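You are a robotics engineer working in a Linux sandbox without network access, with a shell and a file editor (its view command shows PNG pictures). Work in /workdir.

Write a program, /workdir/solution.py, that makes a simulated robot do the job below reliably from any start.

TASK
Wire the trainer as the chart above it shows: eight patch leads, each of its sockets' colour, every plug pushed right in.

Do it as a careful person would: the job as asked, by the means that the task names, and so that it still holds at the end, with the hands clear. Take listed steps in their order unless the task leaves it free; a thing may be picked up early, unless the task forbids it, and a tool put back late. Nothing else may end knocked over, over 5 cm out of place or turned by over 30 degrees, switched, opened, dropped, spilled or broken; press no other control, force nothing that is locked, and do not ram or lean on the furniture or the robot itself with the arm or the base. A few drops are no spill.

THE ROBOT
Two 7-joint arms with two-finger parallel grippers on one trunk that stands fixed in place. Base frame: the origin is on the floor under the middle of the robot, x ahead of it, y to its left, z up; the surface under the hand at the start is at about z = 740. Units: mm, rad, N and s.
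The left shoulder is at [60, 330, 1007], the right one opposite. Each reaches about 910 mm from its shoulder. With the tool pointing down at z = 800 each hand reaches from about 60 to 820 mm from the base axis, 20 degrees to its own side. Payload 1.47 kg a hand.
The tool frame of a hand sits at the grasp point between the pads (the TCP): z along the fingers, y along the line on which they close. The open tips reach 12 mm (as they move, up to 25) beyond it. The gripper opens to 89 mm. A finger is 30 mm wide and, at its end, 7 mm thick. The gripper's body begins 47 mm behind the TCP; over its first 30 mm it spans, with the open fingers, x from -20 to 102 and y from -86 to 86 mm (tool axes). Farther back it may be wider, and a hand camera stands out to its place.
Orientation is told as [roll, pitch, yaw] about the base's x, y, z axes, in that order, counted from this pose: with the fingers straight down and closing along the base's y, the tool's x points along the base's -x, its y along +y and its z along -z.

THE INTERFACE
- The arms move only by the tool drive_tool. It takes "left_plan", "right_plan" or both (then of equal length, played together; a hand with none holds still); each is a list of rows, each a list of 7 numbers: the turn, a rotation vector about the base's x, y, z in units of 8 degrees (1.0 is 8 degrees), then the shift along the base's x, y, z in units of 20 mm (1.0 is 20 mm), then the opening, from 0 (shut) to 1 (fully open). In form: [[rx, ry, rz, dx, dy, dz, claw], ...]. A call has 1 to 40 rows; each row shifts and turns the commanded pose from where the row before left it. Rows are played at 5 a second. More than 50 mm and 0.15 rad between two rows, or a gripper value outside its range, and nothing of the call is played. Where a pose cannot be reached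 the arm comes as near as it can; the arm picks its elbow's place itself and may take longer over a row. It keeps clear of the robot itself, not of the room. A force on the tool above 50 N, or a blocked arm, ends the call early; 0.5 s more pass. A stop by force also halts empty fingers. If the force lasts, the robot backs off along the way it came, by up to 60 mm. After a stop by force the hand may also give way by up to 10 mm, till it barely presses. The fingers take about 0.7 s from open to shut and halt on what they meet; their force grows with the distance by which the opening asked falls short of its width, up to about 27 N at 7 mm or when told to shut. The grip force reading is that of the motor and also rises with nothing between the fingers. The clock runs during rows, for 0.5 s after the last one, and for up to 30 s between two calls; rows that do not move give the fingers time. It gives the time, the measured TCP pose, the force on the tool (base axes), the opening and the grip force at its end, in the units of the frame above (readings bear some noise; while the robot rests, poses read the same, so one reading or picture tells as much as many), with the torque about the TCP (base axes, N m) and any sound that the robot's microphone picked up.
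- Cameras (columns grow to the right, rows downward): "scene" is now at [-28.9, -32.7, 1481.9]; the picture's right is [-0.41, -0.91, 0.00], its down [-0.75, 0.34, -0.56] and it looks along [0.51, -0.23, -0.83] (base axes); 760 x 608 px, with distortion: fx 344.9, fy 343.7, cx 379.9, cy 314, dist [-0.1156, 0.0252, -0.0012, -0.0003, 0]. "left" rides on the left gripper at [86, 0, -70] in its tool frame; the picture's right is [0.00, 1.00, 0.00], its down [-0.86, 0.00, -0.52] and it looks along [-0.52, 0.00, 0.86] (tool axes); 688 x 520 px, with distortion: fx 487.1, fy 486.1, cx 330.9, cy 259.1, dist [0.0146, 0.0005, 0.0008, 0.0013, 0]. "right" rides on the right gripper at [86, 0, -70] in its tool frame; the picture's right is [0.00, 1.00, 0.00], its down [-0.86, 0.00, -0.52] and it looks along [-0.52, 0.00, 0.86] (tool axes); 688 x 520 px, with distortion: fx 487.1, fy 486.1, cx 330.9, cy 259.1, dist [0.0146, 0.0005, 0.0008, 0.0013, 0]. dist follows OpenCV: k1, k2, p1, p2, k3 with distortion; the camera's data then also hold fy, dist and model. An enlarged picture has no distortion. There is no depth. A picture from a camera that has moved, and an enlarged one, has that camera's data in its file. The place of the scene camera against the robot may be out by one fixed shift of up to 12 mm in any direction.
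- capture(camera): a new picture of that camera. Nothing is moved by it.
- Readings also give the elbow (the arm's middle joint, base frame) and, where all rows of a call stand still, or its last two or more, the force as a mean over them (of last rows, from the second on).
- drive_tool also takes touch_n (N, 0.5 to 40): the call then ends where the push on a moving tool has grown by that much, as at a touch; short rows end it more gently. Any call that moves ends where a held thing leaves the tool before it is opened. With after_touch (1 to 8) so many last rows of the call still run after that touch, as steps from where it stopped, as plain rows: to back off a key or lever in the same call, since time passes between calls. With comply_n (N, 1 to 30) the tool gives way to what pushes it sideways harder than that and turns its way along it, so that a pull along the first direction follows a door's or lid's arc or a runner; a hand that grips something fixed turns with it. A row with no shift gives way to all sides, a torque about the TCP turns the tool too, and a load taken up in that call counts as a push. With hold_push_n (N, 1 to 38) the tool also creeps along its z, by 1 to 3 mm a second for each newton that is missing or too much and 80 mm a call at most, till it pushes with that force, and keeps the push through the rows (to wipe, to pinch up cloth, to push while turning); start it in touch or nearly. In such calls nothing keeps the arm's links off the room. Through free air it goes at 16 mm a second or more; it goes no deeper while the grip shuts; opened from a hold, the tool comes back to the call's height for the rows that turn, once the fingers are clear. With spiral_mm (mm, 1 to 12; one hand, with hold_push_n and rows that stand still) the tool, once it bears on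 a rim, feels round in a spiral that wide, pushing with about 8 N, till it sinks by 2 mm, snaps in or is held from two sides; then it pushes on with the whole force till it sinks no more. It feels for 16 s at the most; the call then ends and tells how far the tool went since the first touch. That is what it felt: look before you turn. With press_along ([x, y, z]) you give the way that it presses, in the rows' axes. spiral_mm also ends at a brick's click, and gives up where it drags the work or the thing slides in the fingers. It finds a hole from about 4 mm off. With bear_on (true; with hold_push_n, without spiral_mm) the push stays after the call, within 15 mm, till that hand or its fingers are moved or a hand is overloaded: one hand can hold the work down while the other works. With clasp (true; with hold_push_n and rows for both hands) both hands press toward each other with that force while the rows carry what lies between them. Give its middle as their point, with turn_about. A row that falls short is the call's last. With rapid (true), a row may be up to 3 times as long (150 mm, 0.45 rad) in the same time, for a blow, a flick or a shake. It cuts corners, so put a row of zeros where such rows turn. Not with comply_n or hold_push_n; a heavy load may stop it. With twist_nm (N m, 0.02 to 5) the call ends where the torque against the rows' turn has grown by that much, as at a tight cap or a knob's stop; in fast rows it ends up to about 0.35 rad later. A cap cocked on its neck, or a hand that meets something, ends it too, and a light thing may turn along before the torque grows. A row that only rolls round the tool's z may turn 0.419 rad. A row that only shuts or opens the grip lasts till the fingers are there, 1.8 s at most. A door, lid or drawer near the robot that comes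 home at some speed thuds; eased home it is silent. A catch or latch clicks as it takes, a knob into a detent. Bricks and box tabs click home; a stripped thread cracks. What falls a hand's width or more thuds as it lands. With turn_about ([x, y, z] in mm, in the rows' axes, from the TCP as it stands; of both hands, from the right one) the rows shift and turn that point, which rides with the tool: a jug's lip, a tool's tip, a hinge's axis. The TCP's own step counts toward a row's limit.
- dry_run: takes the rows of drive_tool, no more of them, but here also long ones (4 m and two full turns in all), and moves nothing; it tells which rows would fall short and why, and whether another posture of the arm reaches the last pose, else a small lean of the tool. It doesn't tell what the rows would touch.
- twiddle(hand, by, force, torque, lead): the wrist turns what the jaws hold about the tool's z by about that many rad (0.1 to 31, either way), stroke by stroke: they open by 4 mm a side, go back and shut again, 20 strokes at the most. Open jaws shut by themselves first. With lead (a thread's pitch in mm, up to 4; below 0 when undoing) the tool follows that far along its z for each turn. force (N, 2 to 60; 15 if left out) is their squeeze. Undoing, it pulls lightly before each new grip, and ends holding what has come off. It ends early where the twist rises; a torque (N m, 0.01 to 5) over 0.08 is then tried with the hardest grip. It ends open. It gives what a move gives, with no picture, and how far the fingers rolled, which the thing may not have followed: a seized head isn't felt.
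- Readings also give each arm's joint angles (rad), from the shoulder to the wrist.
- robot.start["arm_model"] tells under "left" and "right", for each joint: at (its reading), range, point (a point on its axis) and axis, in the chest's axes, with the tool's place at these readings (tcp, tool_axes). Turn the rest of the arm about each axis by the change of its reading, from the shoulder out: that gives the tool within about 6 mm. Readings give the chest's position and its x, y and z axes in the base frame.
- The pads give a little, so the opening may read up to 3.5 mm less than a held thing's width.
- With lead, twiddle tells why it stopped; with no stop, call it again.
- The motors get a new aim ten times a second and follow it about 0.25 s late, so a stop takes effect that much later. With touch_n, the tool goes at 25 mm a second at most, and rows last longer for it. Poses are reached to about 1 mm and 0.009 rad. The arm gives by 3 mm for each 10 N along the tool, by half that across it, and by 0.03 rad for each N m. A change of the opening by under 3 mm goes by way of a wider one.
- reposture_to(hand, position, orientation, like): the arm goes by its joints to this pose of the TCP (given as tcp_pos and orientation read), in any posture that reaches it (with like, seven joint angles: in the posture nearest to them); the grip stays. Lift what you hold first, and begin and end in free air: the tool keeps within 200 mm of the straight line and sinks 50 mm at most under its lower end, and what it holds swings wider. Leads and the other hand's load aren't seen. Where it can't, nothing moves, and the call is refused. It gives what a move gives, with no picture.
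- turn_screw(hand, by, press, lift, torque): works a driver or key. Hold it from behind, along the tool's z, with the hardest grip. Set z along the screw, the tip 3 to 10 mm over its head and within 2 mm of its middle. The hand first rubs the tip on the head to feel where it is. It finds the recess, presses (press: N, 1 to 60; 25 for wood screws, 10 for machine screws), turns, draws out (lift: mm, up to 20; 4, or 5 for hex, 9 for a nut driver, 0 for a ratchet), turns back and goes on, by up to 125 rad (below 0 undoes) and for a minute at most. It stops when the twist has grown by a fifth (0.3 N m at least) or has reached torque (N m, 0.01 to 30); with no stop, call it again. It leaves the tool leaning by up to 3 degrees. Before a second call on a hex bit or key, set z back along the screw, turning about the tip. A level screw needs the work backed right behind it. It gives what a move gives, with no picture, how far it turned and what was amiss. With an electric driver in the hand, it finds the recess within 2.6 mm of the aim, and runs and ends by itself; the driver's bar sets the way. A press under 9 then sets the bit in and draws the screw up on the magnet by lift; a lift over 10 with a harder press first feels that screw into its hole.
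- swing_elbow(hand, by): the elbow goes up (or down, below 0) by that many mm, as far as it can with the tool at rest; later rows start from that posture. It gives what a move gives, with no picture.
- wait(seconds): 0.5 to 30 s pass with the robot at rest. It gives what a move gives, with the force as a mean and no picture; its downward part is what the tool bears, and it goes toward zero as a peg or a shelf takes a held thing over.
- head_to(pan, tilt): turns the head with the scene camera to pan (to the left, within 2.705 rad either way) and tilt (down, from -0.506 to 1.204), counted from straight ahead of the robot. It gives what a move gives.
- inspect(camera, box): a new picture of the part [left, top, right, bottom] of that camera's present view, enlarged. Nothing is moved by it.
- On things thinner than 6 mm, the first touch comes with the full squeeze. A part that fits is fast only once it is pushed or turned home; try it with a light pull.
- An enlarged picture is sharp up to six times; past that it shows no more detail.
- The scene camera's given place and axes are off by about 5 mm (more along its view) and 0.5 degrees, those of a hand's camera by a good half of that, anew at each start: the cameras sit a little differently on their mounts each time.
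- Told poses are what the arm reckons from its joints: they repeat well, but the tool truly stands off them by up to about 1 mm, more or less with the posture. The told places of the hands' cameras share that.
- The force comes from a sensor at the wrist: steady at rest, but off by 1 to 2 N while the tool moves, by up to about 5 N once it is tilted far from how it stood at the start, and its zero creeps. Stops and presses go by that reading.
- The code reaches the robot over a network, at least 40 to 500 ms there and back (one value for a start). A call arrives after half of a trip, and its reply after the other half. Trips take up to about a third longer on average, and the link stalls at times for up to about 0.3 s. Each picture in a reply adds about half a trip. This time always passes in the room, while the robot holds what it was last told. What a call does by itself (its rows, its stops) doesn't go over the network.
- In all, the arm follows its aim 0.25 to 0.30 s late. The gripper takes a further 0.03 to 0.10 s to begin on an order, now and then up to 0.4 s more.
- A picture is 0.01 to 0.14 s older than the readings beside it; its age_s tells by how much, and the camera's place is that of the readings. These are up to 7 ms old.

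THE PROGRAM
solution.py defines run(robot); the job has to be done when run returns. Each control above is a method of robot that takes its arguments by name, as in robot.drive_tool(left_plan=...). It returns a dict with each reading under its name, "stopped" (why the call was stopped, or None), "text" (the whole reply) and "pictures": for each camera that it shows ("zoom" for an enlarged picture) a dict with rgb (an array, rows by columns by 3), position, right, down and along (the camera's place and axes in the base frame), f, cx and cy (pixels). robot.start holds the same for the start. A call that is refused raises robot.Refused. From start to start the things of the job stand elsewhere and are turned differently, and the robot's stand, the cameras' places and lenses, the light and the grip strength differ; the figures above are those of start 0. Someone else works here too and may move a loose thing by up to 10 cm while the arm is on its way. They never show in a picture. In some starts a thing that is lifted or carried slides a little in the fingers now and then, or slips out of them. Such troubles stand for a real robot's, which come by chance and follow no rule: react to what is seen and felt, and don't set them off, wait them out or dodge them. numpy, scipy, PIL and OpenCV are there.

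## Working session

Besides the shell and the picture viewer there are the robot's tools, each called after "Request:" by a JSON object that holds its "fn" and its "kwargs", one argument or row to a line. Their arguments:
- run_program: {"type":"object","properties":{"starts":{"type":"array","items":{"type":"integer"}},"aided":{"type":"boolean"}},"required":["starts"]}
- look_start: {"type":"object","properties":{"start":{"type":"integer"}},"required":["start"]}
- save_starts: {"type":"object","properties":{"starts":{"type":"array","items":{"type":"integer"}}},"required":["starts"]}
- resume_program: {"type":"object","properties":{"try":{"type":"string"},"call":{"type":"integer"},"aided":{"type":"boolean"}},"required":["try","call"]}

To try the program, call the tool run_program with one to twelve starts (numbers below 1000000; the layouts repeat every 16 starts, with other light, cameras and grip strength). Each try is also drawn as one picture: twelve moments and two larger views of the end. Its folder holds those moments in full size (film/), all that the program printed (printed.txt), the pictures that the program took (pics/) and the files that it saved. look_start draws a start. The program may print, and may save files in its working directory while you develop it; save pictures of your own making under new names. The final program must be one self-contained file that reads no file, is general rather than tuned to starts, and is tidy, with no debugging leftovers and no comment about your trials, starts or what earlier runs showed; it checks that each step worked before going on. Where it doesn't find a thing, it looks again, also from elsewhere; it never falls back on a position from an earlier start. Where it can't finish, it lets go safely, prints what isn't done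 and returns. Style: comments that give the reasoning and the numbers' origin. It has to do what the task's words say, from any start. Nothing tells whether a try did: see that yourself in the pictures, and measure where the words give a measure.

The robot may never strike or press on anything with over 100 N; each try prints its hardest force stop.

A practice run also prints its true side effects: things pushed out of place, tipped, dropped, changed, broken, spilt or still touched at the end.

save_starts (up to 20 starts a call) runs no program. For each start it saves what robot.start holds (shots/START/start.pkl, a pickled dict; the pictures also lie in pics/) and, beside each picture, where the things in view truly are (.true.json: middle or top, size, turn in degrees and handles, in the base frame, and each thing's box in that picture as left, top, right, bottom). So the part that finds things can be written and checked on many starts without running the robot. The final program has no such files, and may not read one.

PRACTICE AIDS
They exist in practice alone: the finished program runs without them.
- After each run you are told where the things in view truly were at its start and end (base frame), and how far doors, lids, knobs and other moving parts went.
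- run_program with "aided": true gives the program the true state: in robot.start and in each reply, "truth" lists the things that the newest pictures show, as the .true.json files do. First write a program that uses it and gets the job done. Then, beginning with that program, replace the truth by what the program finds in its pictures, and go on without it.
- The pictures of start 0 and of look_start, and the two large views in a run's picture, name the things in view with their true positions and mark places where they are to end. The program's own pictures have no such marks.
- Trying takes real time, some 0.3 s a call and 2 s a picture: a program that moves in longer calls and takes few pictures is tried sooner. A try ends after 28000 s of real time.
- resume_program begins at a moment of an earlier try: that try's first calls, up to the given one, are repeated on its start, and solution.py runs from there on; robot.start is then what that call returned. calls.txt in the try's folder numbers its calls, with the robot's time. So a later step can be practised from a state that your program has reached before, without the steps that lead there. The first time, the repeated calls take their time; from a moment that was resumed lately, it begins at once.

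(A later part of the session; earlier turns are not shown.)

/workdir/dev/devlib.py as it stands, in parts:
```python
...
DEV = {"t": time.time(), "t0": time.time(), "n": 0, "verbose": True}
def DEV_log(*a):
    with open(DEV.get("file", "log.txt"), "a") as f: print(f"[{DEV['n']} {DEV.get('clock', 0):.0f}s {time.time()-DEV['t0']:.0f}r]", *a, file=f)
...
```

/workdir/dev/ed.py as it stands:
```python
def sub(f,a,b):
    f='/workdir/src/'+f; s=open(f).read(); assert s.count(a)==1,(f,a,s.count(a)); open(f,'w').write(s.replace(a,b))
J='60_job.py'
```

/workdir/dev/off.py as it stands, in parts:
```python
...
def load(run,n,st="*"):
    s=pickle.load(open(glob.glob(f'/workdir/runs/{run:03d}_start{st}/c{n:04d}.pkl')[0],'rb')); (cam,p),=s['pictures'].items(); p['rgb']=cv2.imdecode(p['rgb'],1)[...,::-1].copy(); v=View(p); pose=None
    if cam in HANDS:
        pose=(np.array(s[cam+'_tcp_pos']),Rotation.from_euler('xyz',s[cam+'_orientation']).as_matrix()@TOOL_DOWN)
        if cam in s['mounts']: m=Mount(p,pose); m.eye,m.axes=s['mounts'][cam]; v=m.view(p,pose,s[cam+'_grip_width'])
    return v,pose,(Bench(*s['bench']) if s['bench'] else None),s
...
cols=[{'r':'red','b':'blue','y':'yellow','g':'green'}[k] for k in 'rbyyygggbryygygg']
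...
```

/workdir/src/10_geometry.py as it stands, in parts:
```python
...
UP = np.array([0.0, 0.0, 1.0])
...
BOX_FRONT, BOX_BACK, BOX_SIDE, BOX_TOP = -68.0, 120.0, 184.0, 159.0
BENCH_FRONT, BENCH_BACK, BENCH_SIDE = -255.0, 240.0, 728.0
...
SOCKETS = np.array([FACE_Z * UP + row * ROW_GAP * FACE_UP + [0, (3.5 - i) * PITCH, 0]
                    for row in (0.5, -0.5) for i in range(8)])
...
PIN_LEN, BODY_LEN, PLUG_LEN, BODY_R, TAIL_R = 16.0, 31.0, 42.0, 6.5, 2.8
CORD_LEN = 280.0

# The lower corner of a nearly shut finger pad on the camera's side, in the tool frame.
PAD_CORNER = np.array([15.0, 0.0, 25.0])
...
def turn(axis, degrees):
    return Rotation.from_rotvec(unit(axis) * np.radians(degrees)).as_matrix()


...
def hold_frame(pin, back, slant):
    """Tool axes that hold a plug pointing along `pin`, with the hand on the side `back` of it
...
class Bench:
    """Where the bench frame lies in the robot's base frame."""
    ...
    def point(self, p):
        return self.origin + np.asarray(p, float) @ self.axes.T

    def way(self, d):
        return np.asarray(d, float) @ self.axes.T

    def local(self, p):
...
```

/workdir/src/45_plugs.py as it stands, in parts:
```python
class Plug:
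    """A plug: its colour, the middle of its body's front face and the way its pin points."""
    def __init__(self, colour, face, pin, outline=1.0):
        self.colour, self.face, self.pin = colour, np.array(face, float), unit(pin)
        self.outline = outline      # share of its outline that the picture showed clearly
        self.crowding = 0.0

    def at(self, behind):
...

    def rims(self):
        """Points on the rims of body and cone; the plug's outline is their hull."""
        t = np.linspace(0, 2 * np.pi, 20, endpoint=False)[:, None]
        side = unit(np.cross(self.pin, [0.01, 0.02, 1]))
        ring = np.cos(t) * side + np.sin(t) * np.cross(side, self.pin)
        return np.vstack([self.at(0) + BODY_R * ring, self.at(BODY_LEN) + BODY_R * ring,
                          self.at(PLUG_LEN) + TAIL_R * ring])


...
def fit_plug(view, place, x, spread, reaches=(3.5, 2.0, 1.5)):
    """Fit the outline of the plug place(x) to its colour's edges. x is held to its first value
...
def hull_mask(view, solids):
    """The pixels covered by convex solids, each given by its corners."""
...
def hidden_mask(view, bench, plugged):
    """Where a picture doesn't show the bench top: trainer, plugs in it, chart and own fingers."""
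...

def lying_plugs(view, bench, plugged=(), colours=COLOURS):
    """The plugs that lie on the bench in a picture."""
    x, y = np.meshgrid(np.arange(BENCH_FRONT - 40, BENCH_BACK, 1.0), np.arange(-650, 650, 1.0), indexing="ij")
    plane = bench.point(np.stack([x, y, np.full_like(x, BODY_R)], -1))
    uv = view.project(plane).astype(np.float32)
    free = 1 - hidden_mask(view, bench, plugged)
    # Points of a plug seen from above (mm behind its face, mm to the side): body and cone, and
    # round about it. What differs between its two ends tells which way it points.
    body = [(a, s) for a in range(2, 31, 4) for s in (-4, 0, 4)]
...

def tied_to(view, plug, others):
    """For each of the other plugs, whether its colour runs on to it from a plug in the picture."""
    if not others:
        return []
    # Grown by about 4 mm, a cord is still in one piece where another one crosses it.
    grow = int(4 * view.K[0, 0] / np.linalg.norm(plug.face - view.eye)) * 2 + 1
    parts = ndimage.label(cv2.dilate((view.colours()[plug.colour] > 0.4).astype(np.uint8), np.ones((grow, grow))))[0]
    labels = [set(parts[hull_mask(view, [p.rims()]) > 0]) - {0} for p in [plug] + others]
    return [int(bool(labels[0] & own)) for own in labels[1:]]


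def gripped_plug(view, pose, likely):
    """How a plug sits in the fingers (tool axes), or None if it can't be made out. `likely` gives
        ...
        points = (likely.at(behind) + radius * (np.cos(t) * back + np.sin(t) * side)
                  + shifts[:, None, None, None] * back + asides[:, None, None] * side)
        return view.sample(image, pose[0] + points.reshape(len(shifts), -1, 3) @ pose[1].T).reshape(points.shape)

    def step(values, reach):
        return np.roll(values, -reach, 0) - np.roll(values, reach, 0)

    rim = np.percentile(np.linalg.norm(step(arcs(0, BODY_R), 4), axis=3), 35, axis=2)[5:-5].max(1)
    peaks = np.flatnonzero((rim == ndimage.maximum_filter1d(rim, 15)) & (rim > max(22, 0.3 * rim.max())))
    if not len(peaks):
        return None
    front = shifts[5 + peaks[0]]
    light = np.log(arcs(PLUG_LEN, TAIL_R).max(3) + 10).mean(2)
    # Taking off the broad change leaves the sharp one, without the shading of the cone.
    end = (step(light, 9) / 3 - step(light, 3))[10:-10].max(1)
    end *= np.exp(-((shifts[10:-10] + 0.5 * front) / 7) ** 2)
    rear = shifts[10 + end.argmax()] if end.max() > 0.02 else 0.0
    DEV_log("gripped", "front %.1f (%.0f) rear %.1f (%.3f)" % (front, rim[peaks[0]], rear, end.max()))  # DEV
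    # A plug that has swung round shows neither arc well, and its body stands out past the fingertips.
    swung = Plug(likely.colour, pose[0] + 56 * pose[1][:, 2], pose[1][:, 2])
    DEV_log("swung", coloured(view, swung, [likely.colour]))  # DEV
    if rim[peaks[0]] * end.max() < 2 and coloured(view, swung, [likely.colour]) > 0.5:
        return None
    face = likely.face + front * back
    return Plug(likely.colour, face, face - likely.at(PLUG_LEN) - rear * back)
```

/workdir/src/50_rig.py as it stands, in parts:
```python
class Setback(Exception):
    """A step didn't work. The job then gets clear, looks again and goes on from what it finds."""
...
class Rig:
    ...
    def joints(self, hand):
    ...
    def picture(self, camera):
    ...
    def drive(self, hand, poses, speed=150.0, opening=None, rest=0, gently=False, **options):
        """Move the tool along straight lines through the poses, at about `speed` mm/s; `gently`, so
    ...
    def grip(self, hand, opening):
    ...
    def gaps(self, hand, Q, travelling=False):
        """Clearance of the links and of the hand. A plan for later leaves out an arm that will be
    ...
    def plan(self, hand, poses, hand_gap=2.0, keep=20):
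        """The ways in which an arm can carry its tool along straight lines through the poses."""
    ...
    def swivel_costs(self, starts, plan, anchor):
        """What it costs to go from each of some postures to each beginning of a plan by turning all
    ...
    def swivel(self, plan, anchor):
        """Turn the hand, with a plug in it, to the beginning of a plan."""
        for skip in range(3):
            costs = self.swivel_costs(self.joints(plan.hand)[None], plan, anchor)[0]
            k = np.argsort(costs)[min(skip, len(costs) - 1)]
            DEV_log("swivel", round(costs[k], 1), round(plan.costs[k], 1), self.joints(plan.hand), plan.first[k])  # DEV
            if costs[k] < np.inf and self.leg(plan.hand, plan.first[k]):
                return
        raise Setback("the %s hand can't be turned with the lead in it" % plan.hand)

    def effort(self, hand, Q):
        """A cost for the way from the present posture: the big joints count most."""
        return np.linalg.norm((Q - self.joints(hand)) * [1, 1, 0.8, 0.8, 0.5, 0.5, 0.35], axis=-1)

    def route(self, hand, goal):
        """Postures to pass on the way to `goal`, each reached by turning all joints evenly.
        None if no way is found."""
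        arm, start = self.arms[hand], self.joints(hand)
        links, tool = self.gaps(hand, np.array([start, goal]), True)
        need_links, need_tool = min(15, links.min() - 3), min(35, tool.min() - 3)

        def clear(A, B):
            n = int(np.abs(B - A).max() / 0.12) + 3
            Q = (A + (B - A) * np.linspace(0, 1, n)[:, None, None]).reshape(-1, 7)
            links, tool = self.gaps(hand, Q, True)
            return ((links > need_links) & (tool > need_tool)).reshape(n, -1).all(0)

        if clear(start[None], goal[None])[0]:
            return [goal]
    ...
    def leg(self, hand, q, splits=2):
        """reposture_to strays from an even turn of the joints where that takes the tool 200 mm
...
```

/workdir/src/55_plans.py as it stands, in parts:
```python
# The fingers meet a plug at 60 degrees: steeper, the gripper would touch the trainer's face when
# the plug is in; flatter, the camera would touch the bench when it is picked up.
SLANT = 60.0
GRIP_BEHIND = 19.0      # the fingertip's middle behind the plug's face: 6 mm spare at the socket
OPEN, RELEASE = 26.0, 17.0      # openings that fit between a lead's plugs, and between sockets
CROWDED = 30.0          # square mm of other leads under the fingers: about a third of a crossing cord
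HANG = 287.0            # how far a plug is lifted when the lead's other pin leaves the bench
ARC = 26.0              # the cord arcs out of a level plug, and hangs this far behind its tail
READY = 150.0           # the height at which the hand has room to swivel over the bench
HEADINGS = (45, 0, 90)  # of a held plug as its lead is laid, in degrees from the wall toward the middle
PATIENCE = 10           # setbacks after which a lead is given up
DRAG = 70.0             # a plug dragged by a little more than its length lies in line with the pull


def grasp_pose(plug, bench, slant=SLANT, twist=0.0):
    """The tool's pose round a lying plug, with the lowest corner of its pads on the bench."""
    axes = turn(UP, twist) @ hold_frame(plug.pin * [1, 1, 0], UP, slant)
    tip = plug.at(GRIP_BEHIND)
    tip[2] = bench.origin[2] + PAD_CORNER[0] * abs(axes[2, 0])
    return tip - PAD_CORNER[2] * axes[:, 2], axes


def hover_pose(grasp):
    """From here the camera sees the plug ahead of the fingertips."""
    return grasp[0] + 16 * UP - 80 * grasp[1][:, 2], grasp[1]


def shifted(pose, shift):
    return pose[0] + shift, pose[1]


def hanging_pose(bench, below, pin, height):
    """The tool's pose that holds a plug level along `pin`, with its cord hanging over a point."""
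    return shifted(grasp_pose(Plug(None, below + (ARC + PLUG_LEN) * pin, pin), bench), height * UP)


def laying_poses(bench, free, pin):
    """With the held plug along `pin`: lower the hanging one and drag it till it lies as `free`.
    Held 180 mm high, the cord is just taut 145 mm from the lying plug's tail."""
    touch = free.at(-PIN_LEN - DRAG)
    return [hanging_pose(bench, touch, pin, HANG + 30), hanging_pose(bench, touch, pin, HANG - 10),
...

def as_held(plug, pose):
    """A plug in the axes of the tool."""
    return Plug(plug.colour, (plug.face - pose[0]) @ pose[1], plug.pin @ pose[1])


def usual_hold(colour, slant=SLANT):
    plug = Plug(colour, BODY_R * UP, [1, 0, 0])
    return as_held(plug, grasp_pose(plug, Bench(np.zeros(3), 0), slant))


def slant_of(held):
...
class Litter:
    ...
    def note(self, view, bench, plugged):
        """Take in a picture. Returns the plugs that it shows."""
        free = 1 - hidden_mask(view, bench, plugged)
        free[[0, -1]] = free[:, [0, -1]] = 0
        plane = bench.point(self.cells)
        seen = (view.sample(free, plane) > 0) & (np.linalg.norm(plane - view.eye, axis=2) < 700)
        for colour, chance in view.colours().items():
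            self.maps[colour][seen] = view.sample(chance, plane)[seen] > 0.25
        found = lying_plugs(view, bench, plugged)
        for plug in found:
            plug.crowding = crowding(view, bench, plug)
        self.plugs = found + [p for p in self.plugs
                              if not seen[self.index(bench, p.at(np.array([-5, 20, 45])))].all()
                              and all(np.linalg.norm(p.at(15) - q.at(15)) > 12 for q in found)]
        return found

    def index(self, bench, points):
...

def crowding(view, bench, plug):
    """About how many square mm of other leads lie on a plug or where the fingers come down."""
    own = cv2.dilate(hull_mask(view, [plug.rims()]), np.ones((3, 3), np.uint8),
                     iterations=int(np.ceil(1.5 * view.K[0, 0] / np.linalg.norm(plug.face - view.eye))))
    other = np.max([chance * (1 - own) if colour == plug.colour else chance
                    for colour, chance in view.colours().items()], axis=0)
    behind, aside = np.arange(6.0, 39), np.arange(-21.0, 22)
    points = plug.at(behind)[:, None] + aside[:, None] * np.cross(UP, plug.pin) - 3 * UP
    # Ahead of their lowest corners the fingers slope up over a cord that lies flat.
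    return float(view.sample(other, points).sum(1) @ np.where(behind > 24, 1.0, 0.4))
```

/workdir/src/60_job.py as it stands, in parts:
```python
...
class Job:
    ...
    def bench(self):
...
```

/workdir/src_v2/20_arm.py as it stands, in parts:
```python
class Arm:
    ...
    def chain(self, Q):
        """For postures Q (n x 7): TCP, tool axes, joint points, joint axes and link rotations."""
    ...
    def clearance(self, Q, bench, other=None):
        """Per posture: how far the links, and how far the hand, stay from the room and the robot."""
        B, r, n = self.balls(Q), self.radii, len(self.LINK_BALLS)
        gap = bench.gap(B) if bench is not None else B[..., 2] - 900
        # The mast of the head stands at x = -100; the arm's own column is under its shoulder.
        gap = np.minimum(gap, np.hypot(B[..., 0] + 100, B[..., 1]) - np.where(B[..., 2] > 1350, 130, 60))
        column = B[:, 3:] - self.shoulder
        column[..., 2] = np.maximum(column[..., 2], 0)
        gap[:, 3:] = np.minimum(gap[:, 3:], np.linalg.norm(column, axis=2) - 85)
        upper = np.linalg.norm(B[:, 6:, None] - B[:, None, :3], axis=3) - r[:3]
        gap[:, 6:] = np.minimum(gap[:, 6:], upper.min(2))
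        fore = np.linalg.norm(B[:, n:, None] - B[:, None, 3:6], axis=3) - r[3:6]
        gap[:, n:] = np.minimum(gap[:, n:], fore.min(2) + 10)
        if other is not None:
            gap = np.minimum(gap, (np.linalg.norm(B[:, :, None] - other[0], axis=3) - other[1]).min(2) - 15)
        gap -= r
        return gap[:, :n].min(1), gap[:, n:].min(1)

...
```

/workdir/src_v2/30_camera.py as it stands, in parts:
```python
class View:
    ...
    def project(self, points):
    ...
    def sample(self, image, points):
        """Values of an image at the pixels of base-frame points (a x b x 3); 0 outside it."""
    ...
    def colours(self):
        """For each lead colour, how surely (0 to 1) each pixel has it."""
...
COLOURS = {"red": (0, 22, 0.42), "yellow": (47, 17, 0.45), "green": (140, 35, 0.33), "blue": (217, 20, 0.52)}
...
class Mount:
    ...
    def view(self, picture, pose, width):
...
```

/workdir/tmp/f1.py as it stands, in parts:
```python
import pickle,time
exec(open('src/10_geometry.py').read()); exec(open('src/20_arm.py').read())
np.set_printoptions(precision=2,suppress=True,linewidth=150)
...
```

View /workdir/tmp/a.png

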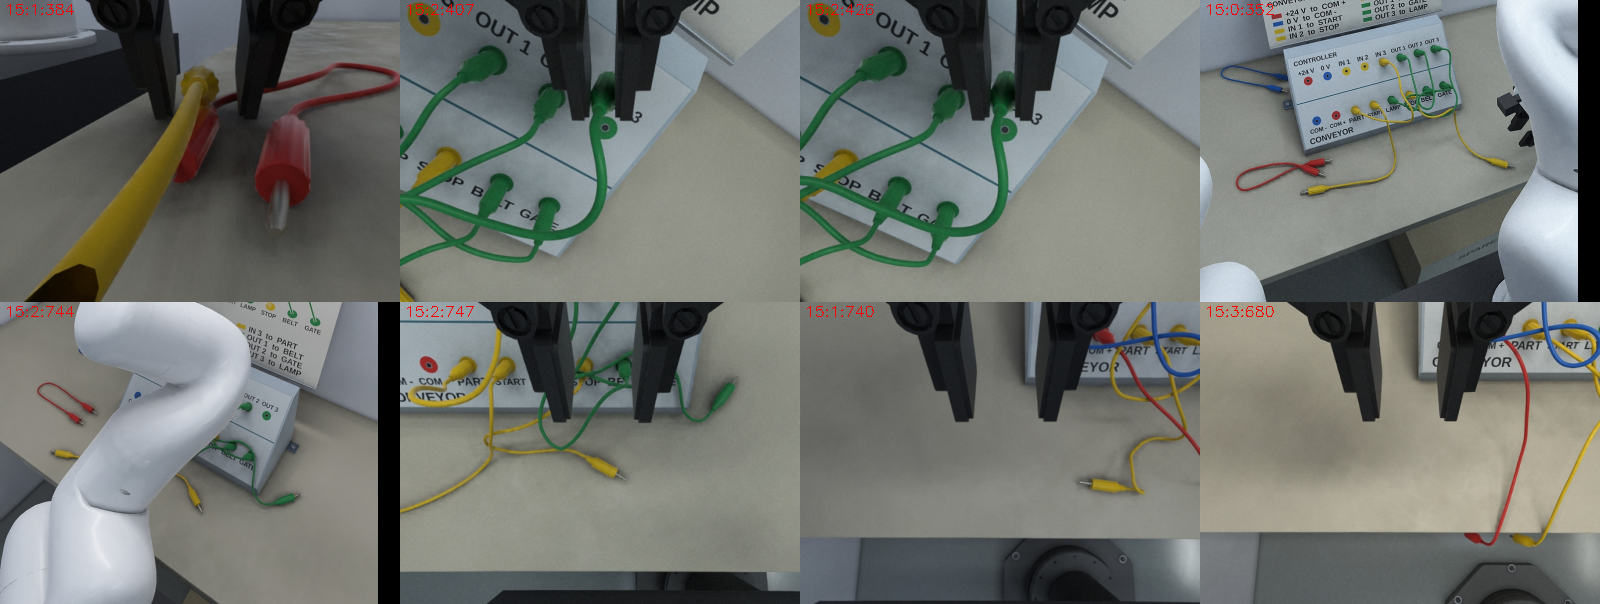

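```bash
cd /workdir && cp -r src src_v3
cat > tmp/t3.py <<'E'
exec(open('/workdir/dev/off.py').read())
import re
DEV['file']='/dev/null'
R=[]
for d in sorted(glob.glob('/workdir/runs/015_start*')):
    s=int(d.split('start')[1]); L=open(d+'/log.txt').read().splitlines(); cur=[]; col=None
    for l in L:
        n=int(l[1:].split()[0]) if l.startswith('[') else 0
        m=re.search(r'=== lead (\d+)',l)
        if m: col=cols[int(m[1])]; cur=[]
        if '] rings' in l: cur.append(n)
        m=re.search(r'probe \(0, 0\) from .* to \[ *([-\d.]+)',l)
        if m and cur: R.append((s,cur[0],col,float(m[1]))); cur=[]
        if 'sits badly' in l and cur: R.append((s,cur[0],col,None)); cur=[]
pickle.dump(R,open('tmp/holds.pkl','wb'))
out=[]
for s,n,col,dep in R:
    v,pose,b,st=load(15,n,s); h=gripped_plug(v,pose,usual_hold(col)); u=usual_hold(col); back=np.cross(u.pin,[0,1,0])
    pts=pose[0]+np.array([[(0,y,z) for y in (-5,-2.5,0,2.5,5)] for z in (38,41,44,47)])@pose[1].T
    sw=v.sample(v.colours()[col],pts).mean()
    out.append((s,n,dep,h and round(float((h.face-u.face)@back),1),h and round(float(slant_of(h))),round(float(sw),2)))
ok=[o for o in out if o[2] is not None and o[2]>5 and o[3] is not None]
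a=np.array([o[3:] for o in ok]); print(len(ok),len(out)); print(np.percentile(a,[0,3,10,50,90,97,100],axis=0).T)
for o in out:
    if o not in ok or abs(o[3]+1)>2.5 or o[5]>0.7: print(o,end=' ')
E
python tmp/t3.py
```

```text
132 155
[[-3.5  -2.61 -2.3  -1.4  -0.51  0.31  1.6 ]
 [52.   55.93 57.   58.   60.   62.07 67.  ]
 [ 0.55  0.59  0.62  0.75  0.85  0.9   0.96]]
(0, 31, 8.8, -1.2, 61, 0.83) (0, 59, 9.37, -2.1, 58, 0.81) (0, 84, 8.53, -2.3, 58, 0.79) (0, 107, 8.74, -1.9, 58, 0.83) (0, 132, 8.19, -2.4, 58, 0.82) (0, 155, 8.99, -2.1, 58, 0.78) (0, 196, 9.22, -1.9, 59, 0.81) (0, 224, 8.51, -0.3, 61, 0.73) (0, 277, 8.55, -1.7, 57, 0.72) (0, 302, 8.41, -1.2, 58, 0.77) (0, 600, 8.38, -1.4, 58, 0.87) (1, 114, 8.27, -1.5, 58, 0.71) (1, 137, None, -9.5, 40, 0.82) (1, 164, 8.44, -2.0, 58, 0.75) (1, 210, 7.83, -1.2, 58, 0.72) (1, 389, 9.31, None, None, 0.72) (1, 421, None, -0.0, 67, 0.98) (1, 447, 9.26, -3.5, 57, 0.94) (1, 493, None, None, None, 0.77) (1, 552, None, -9.5, 40, 0.7) (1, 595, 8.24, -2.6, 52, 0.86) (1, 668, 8.74, -1.3, 58, 0.78) (1, 729, 8.62, -1.5, 58, 0.79) (1, 830, 8.26, -1.6, 59, 0.76) (1, 863, 8.31, -0.8, 58, 0.72) (1, 895, 8.17, -1.2, 58, 0.71) (1, 928, 8.04, -1.3, 57, 0.73) (1, 960, 8.1, -0.8, 58, 0.72) (1, 993, 7.82, -1.2, 58, 0.75) (1, 1026, 8.34, -1.2, 57, 0.75) (1, 1059, 8.52, -1.3, 58, 0.73) (1, 1126, 7.84, -0.8, 58, 0.9) (12, 31, 7.77, -1.9, 61, 0.83) (12, 61, 8.04, -1.2, 61, 0.85) (12, 125, 8.59, 0.4, 63, 0.77) (12, 147, 9.2, -1.6, 58, 0.8) (12, 172, 8.93, -1.2, 59, 0.73) (12, 197, 7.82, -1.1, 58, 0.74) (12, 264, 7.51, 1.1, 67, 0.89) (12, 295, 8.58, 1.0, 67, 0.88) (12, 374, 0.99, -0.1, 56, 0.75) (12, 483, 7.86, -0.2, 62, 0.78) (12, 512, 8.93, -1.5, 58, 0.81) (12, 541, 9.06, -1.6, 58, 0.83) (12, 588, 8.12, -1.8, 58, 0.81) (12, 698, 8.59, -2.0, 59, 0.86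) (12, 734, 8.55, -1.7, 59, 0.83) (14, 113, 6.32, -0.4, 58, 0.75) (14, 139, 8.02, -2.1, 58, 0.74) (14, 162, 8.78, -1.4, 58, 0.71) (14, 224, 8.12, -1.3, 58, 0.71) (14, 324, 8.32, -1.9, 59, 0.96) (14, 388, 8.65, -1.9, 59, 0.85) (14, 568, 8.96, -1.8, 58, 0.87) (14, 608, 8.07, -2.4, 58, 0.76) (14, 633, 8.86, -2.0, 58, 0.83) (14, 851, 4.83, -1.9, 58, 0.93) (14, 875, None, None, None, 0.96) (14, 898, -3.74, None, None, 0.89) (14, 927, -0.68, -1.2, 58, 0.85) (14, 951, 3.63, -0.7, 61, 0.95) (14, 979, None, None, None, 0.98) (14, 1006, 8.39, -2.6, 58, 0.8) (14, 1029, 8.72, -2.4, 58, 0.84) (2, 67, 8.25, -1.2, 58, 0.71) (2, 244, 6.08, -0.6, 61, 0.81) (2, 276, 8.7, 1.6, 65, 0.8) (2, 352, 8.48, -2.0, 58, 0.84) (2, 407, -7.26, None, None, 0.73) (2, 426, -6.89, 0.5, 58, 0.63) (2, 681, 1.22, 0.2, 57, 0.65) (2, 698, None, -6.4, 47, 0.46) (2, 736, 8.54, -1.6, 58, 0.8) (2, 817, None, -7.7, 46, 0.82) (2, 835, 7.99, -0.9, 58, 0.75) (2, 881, 7.37, -0.8, 58, 0.71) (2, 951, 8.93, -1.7, 58, 0.77) (3, 31, 6.94, -1.6, 58, 0.74) (3, 61, 8.07, -1.9, 58, 0.74) (3, 96, 8.58, -1.9, 58, 0.8) (3, 118, 8.98, -0.6, 59, 0.72) (3, 216, 8.64, -1.1, 59, 0.84) (3, 241, None, -1.6, 58, 0.72) (3, 375, 9.13, -1.1, 58, 0.84) (3, 543, 8.31, -2.5, 58, 0.8) (3, 605, 8.3, -3.0, 52, 0.8) (3, 669, 8.51, -1.3, 59, 0.81) (3, 858, 8.35, -1.5, 59, 0.73) (5, 30, 8.47, -2.1, 58, 0.76) (5, 60, None, 1.6, 69, 0.9) (5, 85, 8.19, 0.3, 61, 0.76) (5, 113, 8.77, -1.8, 58, 0.75) (5, 136, 8.7, -1.5, 58, 0.75) (5, 176, None, -1.9, 58, 0.71) (5, 198, 8.33, -2.3, 58, 0.82) (5, 221, 8.78, -0.9, 61, 0.85) (5, 243, 9.22, -1.8, 58, 0.79) (5, 272, 8.98, -1.7, 58, 0.77) (5, 301, 7.83, -1.6, 58, 0.77) (5, 325, 8.38, -2.6, 56, 0.91) (5, 347, 7.39, -1.4, 57, 0.83) (5, 373, 8.12, -2.2, 58, 0.72) (5, 403, 7.75, -2.3, 58, 0.91) (5, 435, None, None, None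, 1.0) (5, 533, 8.36, -0.1, 62, 0.78) (5, 555, 8.63, -1.4, 58, 0.75) (7, 100, 7.5, -1.5, 58, 0.72) (7, 508, None, None, None, 1.0) (7, 533, 5.12, -2.1, 55, 0.9) (7, 571, 8.22, -1.3, 58, 0.72) (7, 610, 8.79, -1.3, 58, 0.8) (7, 635, 8.34, -1.5, 59, 0.77) (7, 687, None, None, None, 1.0) (7, 866, 8.74, -1.4, 58, 0.74) 
```

```bash
cd /workdir && cat dev/ed.py && cat > tmp/ed1.py <<'E'
exec(open('/workdir/dev/ed.py').read())
P='45_plugs.py'
sub(P,'''        self.crowding = 0.0
''','''        self.around = None          # maps of the cords and the other plugs that lie beside it
''')
sub(P,'''    def rims(self):
''','''    def turned(self, degrees, behind):
        """The plug swung round on the bench, about a point of its axis."""
        pin = turn(UP, degrees) @ self.pin
        return Plug(self.colour, self.at(behind) + behind * pin, pin)

    def rims(self):
''')
s=open('/workdir/src/'+P).read()
a=s.index('def lying_plugs'); b=s.index('def tied_to')
s=s[:a]+'''class Flat:
    """A picture laid out flat on a plane at some height over the bench, in squares of 1 mm."""

    ANGLES = np.radians(np.arange(0, 360, 7.5))
    MARGIN = 45

    def __init__(self, view, bench, plugged, height):
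        x, y = np.meshgrid(np.arange(BENCH_FRONT - 40, BENCH_BACK, 1.0), np.arange(-650, 650, 1.0), indexing="ij")
        self.points = bench.point(np.stack([x, y, np.full_like(x, height)], -1))
        self.uv = view.project(self.points).astype(np.float32)
        self.free = 1 - hidden_mask(view, bench, plugged)

    def of(self, image):
        return cv2.remap(image * self.free, self.uv[..., 0], self.uv[..., 1], cv2.INTER_LINEAR)

    def match(self, flat, cells, parts):
        """Score a pattern at these cells, for each of the ANGLES. Its parts are (points, weight), with
        points given as mm behind the cell and mm to the side."""
        points = np.array([p for part, _ in parts for p in part], float)
        weights = np.concatenate([[w / len(part)] * len(part) for part, w in parts])
        ways = np.column_stack([np.cos(self.ANGLES), np.sin(self.ANGLES)])[:, None]
        offsets = np.rint(-points[:, :1] * ways + points[:, 1:] * ways[..., ::-1] * [-1, 1]).astype(int) + self.MARGIN
        flat = np.pad(flat, self.MARGIN)
        return np.array([flat[cells[:, :1] + o[:, 0], cells[:, 1:] + o[:, 1]] @ weights for o in offsets])


def lying_plugs(view, bench, plugged, colours=COLOURS):
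    """The plugs that lie on the bench in a picture."""
    plane, plugs = Flat(view, bench, plugged, BODY_R), []
    # A plug seen from above, from the middle of its body: body and cone, and round about it.
    # What differs between its two ends tells which way it points.
    body = [(a, s) for a in range(-14, 15, 4) for s in (-4, 0, 4)]
    rear = [(a, s) for a in (18, 21) for s in (-2, 2)] + [(a, 0) for a in (24, 27, 30)]
    beside = [(a, s) for a in range(-13, 15, 5) for s in (-11, 11)]
    bare = [(-22, s) for s in (-4, 0, 4)] + [(-25, 0), (-28, 0)] + [(a, s) for a in (25, 29) for s in (-7, 7)]
    for colour in colours:
        flat = plane.of(view.colours()[colour])
        thick = cv2.blur(flat, (7, 7)) > 0.7        # a cord alone is too thin for this
        cells = np.argwhere(thick[::2, ::2]) * 2
        if not 0 < len(cells) < 20000:
            continue
        score = plane.match(flat, cells, ((body, 0.7), (rear, 0.3), (beside, -0.3), (bare, -0.3)))
        best, taken = score.max(0), []
        for k in np.argsort(-best):
            if best[k] < 0.6:
                break
            middle = plane.points[tuple(cells[k])]
            if any(np.linalg.norm(p.at(np.arange(-4, 44, 3.0)) - middle, axis=1).min() < 9.5 for p in taken):
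                continue

            def place(v):
                pin = bench.way([np.cos(v[2]), np.sin(v[2]), 0])
                return Plug(colour, middle + [v[0], v[1], 0] + pin * BODY_LEN / 2, pin)

            taken.append(fit_plug(view, place, [0, 0, plane.ANGLES[score[:, k].argmax()]], [3, 3, 0.15])[1])
        plugs += [p for p in taken if p.outline > 0.4]
    return plugs


def bare_cords(view, bench, plugged, colour, near):
    """Straight stretches of cord with room for a finger on each side, the nearest to a point first.
    Each is given as a plug whose face is the stretch's middle."""
    plane, found = Flat(view, bench, plugged, CORD_R), []
    own, every = plane.of(view.colours()[colour]), plane.of(np.max(list(view.colours().values()), axis=0))
    x, y, _ = np.moveaxis(bench.local(plane.points), -1, 0)
    # The loops of finished leads hang over the bench up to 70 mm from the trainer.
    cells = np.argwhere((own > 0.5) & (x > BENCH_FRONT + 8) & ((x < BOX_FRONT - 70) | (np.abs(y) > BOX_SIDE + 25))
                        & (np.linalg.norm(plane.points - near, axis=2) < 220))
    if not len(cells):
        return found
    line = plane.match(own, cells, [([(a, 0) for a in range(-12, 13, 2)], 1.0)])
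    sides = plane.match(every, cells, [([(a, side * s) for a in range(-16, 17, 4) for s in (6, 9, 12, 15, 18)
                                         for side in (-1, 1)], 1.0)])
    score = np.where(line > 0.5, line - 8 * sides, -np.inf)
    points = plane.points[tuple(cells.T)]
    for k in np.argsort(np.linalg.norm(points - near, axis=1) / 60 - score.max(0)):
        if score[:, k].max() > 0 and all(np.linalg.norm(points[k] - p.face) > 20 for p in found):
            angle = plane.ANGLES[score[:, k].argmax()]
            found.append(Plug(colour, points[k], bench.way([np.cos(angle), np.sin(angle), 0])))
    return found


def surroundings(view, plug, others):
    """Two maps in squares of 1 mm, with a lying plug's face in the middle: of everything that the
    picture shows of leads beside it, and of what among that stands as high as a plug."""
    own = cv2.dilate(hull_mask(view, [plug.rims()]), np.ones((3, 3), np.uint8),
                     iterations=int(np.ceil(1.5 * view.K[0, 0] / np.linalg.norm(plug.face - view.eye))))
    other = np.max([chance * (1 - own) if colour == plug.colour else chance
                    for colour, chance in view.colours().items()], axis=0)
    steps = np.arange(-AROUND, AROUND + 1.0)
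    points = plug.at(steps)[:, None] + steps[:, None] * np.cross(UP, plug.pin)
    leads = view.sample(other, points - 2 * UP)
    # Even two cords side by side are under 7 mm wide. Pins have no colour, and are added.
    high = cv2.morphologyEx((leads > 0.5).astype(np.uint8), cv2.MORPH_OPEN, cv2.getStructuringElement(cv2.MORPH_ELLIPSE, (7, 7)))
    for pin in (p.at(np.arange(-PIN_LEN, 0, 2)) for p in others if p is not plug):
        high |= np.linalg.norm(points[:, :, None] - pin, axis=3).min(2) < 2.5
    return leads, high


'''+s[b:]
a=s.index('    peaks = np.flatnonzero'); b=s.index('    if not len(peaks)')
s=s[:a]+'''    # The plug is seldom more than 3 mm off its usual place; an edge further off is more often a shadow.
    likelier = rim * np.exp(-(shifts[5:-5] / 5) ** 2)
    peaks = np.flatnonzero((rim == ndimage.maximum_filter1d(rim, 15)) & (likelier > max(18, 0.3 * likelier.max())))
'''+s[b:]
a=s.index("    # A plug that has swung round"); b=s.index("    face = likely.face + front")
s=s[:a]+s[b:]
open('/workdir/src/'+P,'w').write(s)
sub('10_geometry.py','CORD_LEN = 280.0\n','CORD_LEN, CORD_R = 280.0, 1.5\nAROUND = 65                              # how far about a lying plug other leads are noted\n')
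sub('20_arm.py',"- other[1]).min(2) - 15)","- other[1]).min(2) - 50)")
sub('20_arm.py',"        if other is not None:\n","        if other is not None:       # the robot itself halts its arms about 45 mm apart by these spheres\n")
R='50_rig.py'
sub(R,'''        links, tool = self.gaps(hand, np.array([start, goal]), True)
        need_links, need_tool = min(15, links.min() - 3), min(35, tool.min() - 3)
''','''        ends = np.array([start, goal])
        end_gaps, end_places = np.array(self.gaps(hand, ends, True)), arm.chain(ends)[0]
''')
sub(R,'''            links, tool = self.gaps(hand, Q, True)
            return ((links > need_links) & (tool > need_tool)).reshape(n, -1).all(0)
''','''            # The links keep 15 mm clear and the hand 35, except near ends that are closer than that.
            away = np.linalg.norm(arm.chain(Q)[0][:, None] - end_places, axis=2)
            needed = np.minimum([[15], [35]], (end_gaps[:, None] - 3 + np.maximum(away - 30, 0) / 6).min(2))
            return (np.array(self.gaps(hand, Q, True)) > needed).all(0).reshape(n, -1).all(0)
''')
s=open('/workdir/src/'+R).read()
a=s.index('        for skip in range(3):'); b=s.index('    def effort')
s=s[:a]+'''        hand = plan.hand
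        for _ in range(4):
            costs = self.swivel_costs(self.joints(hand)[None], plan, anchor)[0]
            goal = plan.first[costs.argmin()]
            DEV_log("swivel", round(costs.min(), 1), round(plan.costs[costs.argmin()], 1), self.joints(hand), goal)  # DEV
            if costs.min() == np.inf:
                break
            if self.leg(hand, goal):
                return
            # Where reposture_to won't go, the tool is driven over the first third of the way.
            if not self.drive(hand, [self.arms[hand].pose(q) for q in np.linspace(self.joints(hand), goal, 10)[1:4]]):
                break
        raise Setback("the %s hand can't be turned with the lead in it" % hand)

'''+s[b:]
open('/workdir/src/'+R,'w').write(s)

L='55_plans.py'
s=open('/workdir/src/'+L).read()
a=s.index('def hover_pose')
s='''# The fingers meet a plug at 60 degrees: steeper, the gripper would touch the trainer's face when
# the plug is in; flatter, the camera would touch the bench when it is picked up.
SLANT = 60.0
GRIP_BEHIND = 19.0      # the fingertip's middle behind the plug's face: 6 mm spare at the socket
OPEN, NARROW = 26.0, 18.5       # openings that fit between a lead's two plugs, and beside another lead
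RELEASE = 17.0          # the opening that fits between sockets
CROWDED = 30.0          # square mm of cords under the fingers: about a third of a crossing cord
HANG = 287.0            # how far a plug is lifted when the lead's other pin leaves the bench
ARC = 26.0              # the cord arcs out of a level plug, and hangs this far behind its tail
READY = 150.0           # the height at which the hand has room to swivel over the bench
HEADINGS = (45, 0, 90)  # of a held plug as its lead is laid, in degrees from the wall
PATIENCE = 12           # setbacks after which a lead is given up
DRAG = 70.0             # a plug dragged by a little more than its length lies in line with the pull

# How the fingers take a lying plug: at what angle to its pin, how far turned about the upright
# (180: with the camera over the pin), how far behind its face, and how wide open.
Grip = namedtuple("Grip", "slant twist behind opening", defaults=(SLANT, 0, GRIP_BEHIND, OPEN))
USUAL = Grip()


def skew(grip):
    """By how much the closing fingers turn the plug, as they bring it square to themselves."""
    return (grip.twist + 90) % 180 - 90


def squared(grip):
    return grip._replace(twist=grip.twist - skew(grip))


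def grasp_pose(plug, bench, grip=USUAL):
    """The tool's pose round a lying plug, with the lowest corner of its pads on the bench."""
    axes = turn(UP, grip.twist) @ hold_frame(plug.pin * [1, 1, 0], UP, grip.slant)
    tip = plug.at(grip.behind)
    tip[2] = bench.origin[2] + PAD_CORNER[0] * abs(axes[2, 0])
    return tip - PAD_CORNER[2] * axes[:, 2], axes


def crowding(plug, grip):
    """The square mm of cords, and of other plugs, where the fingers come down and close."""
    if plug.around is None:
        return 0.0, 0.0
    lean, half = np.cos(np.radians(grip.slant)), int(grip.opening / 2 + 8.5)      # a finger is 7 mm thick
    # Counted toward the pads' lowest corner, beyond which a leaning finger overhangs the bench.
    toward, aside = np.meshgrid(np.arange(-15, 16 + 12 * abs(lean)), np.arange(-half, half + 1.0))
    behind = toward * np.copysign(1, lean)
    c, s = np.cos(np.radians(grip.twist)), np.sin(np.radians(grip.twist))
    cells = tuple(np.rint([grip.behind + c * behind + s * aside, c * aside - s * behind]).astype(int) + AROUND)
    # Away from that corner the fingers slope up over a cord that lies flat.
    weight = np.where((15 - toward) * abs(lean) < 5, 1.0, 0.4)
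    return float((plug.around[0][cells] * weight).sum()), float(plug.around[1][cells].sum())


'''+s[a:]
s=s.replace('''def usual_hold(colour, slant=SLANT):
    plug = Plug(colour, BODY_R * UP, [1, 0, 0])
    return as_held(plug, grasp_pose(plug, Bench(np.zeros(3), 0), slant))
''','''def usual_hold(colour, grip=USUAL):
    """The plug in the tool's axes after a grip. Pressing on the bench, the fingertips come about
    1.4 mm lower round it than its measures give."""
    plug = Plug(colour, (BODY_R + 1.4) * UP, [1, 0, 0])
    return as_held(plug, grasp_pose(plug, Bench(np.zeros(3), 0), squared(grip)))
''')
s=s.replace("            plug.crowding = crowding(view, bench, plug)\n","            plug.around = surroundings(view, plug, found)\n")
s=s[:s.index('def crowding(view')]
s=s.replace('''def as_held(plug''','''def lead_line(bench, socket, free):
    """About where a lead with one plug in lies: straight out from its socket, then round to the free plug."""
    root, tail = bench.point([-105, SOCKETS[socket, 1], 0]), free.at(PLUG_LEN)
    corner = bench.point([bench.local(tail)[0] - 10, SOCKETS[socket, 1], 0])
    t = np.linspace(0, 1, 24)[:, None]
    return np.vstack([(1 - t) ** 2 * root + 2 * t * (1 - t) * corner + t ** 2 * tail, free.at(np.arange(34, -16, -8))])


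def nearest(points, others):
    """For each point, the distance to the nearest of the others."""
    return np.linalg.norm(points[:, None] - others, axis=2).min(1, initial=np.inf)


def as_held(plug''')
open('/workdir/src/'+L,'w').write(s)
E
python tmp/ed1.py && python - <<'E'
exec(open('/workdir/dev/off.py').read())
u=usual_hold(None); back=np.cross(u.pin,[0,1,0]); p=Plug(None,BODY_R*UP,[1,0,0]); o=as_held(p,grasp_pose(p,Bench(np.zeros(3),0)))
print('shift along back',(u.face-o.face)@back)
E
```

```text
def sub(f,a,b):
    f='/workdir/src/'+f; s=open(f).read(); assert s.count(a)==1,(f,a,s.count(a)); open(f,'w').write(s.replace(a,b))
J='60_job.py'
shift along back 1.3999999999999992
```

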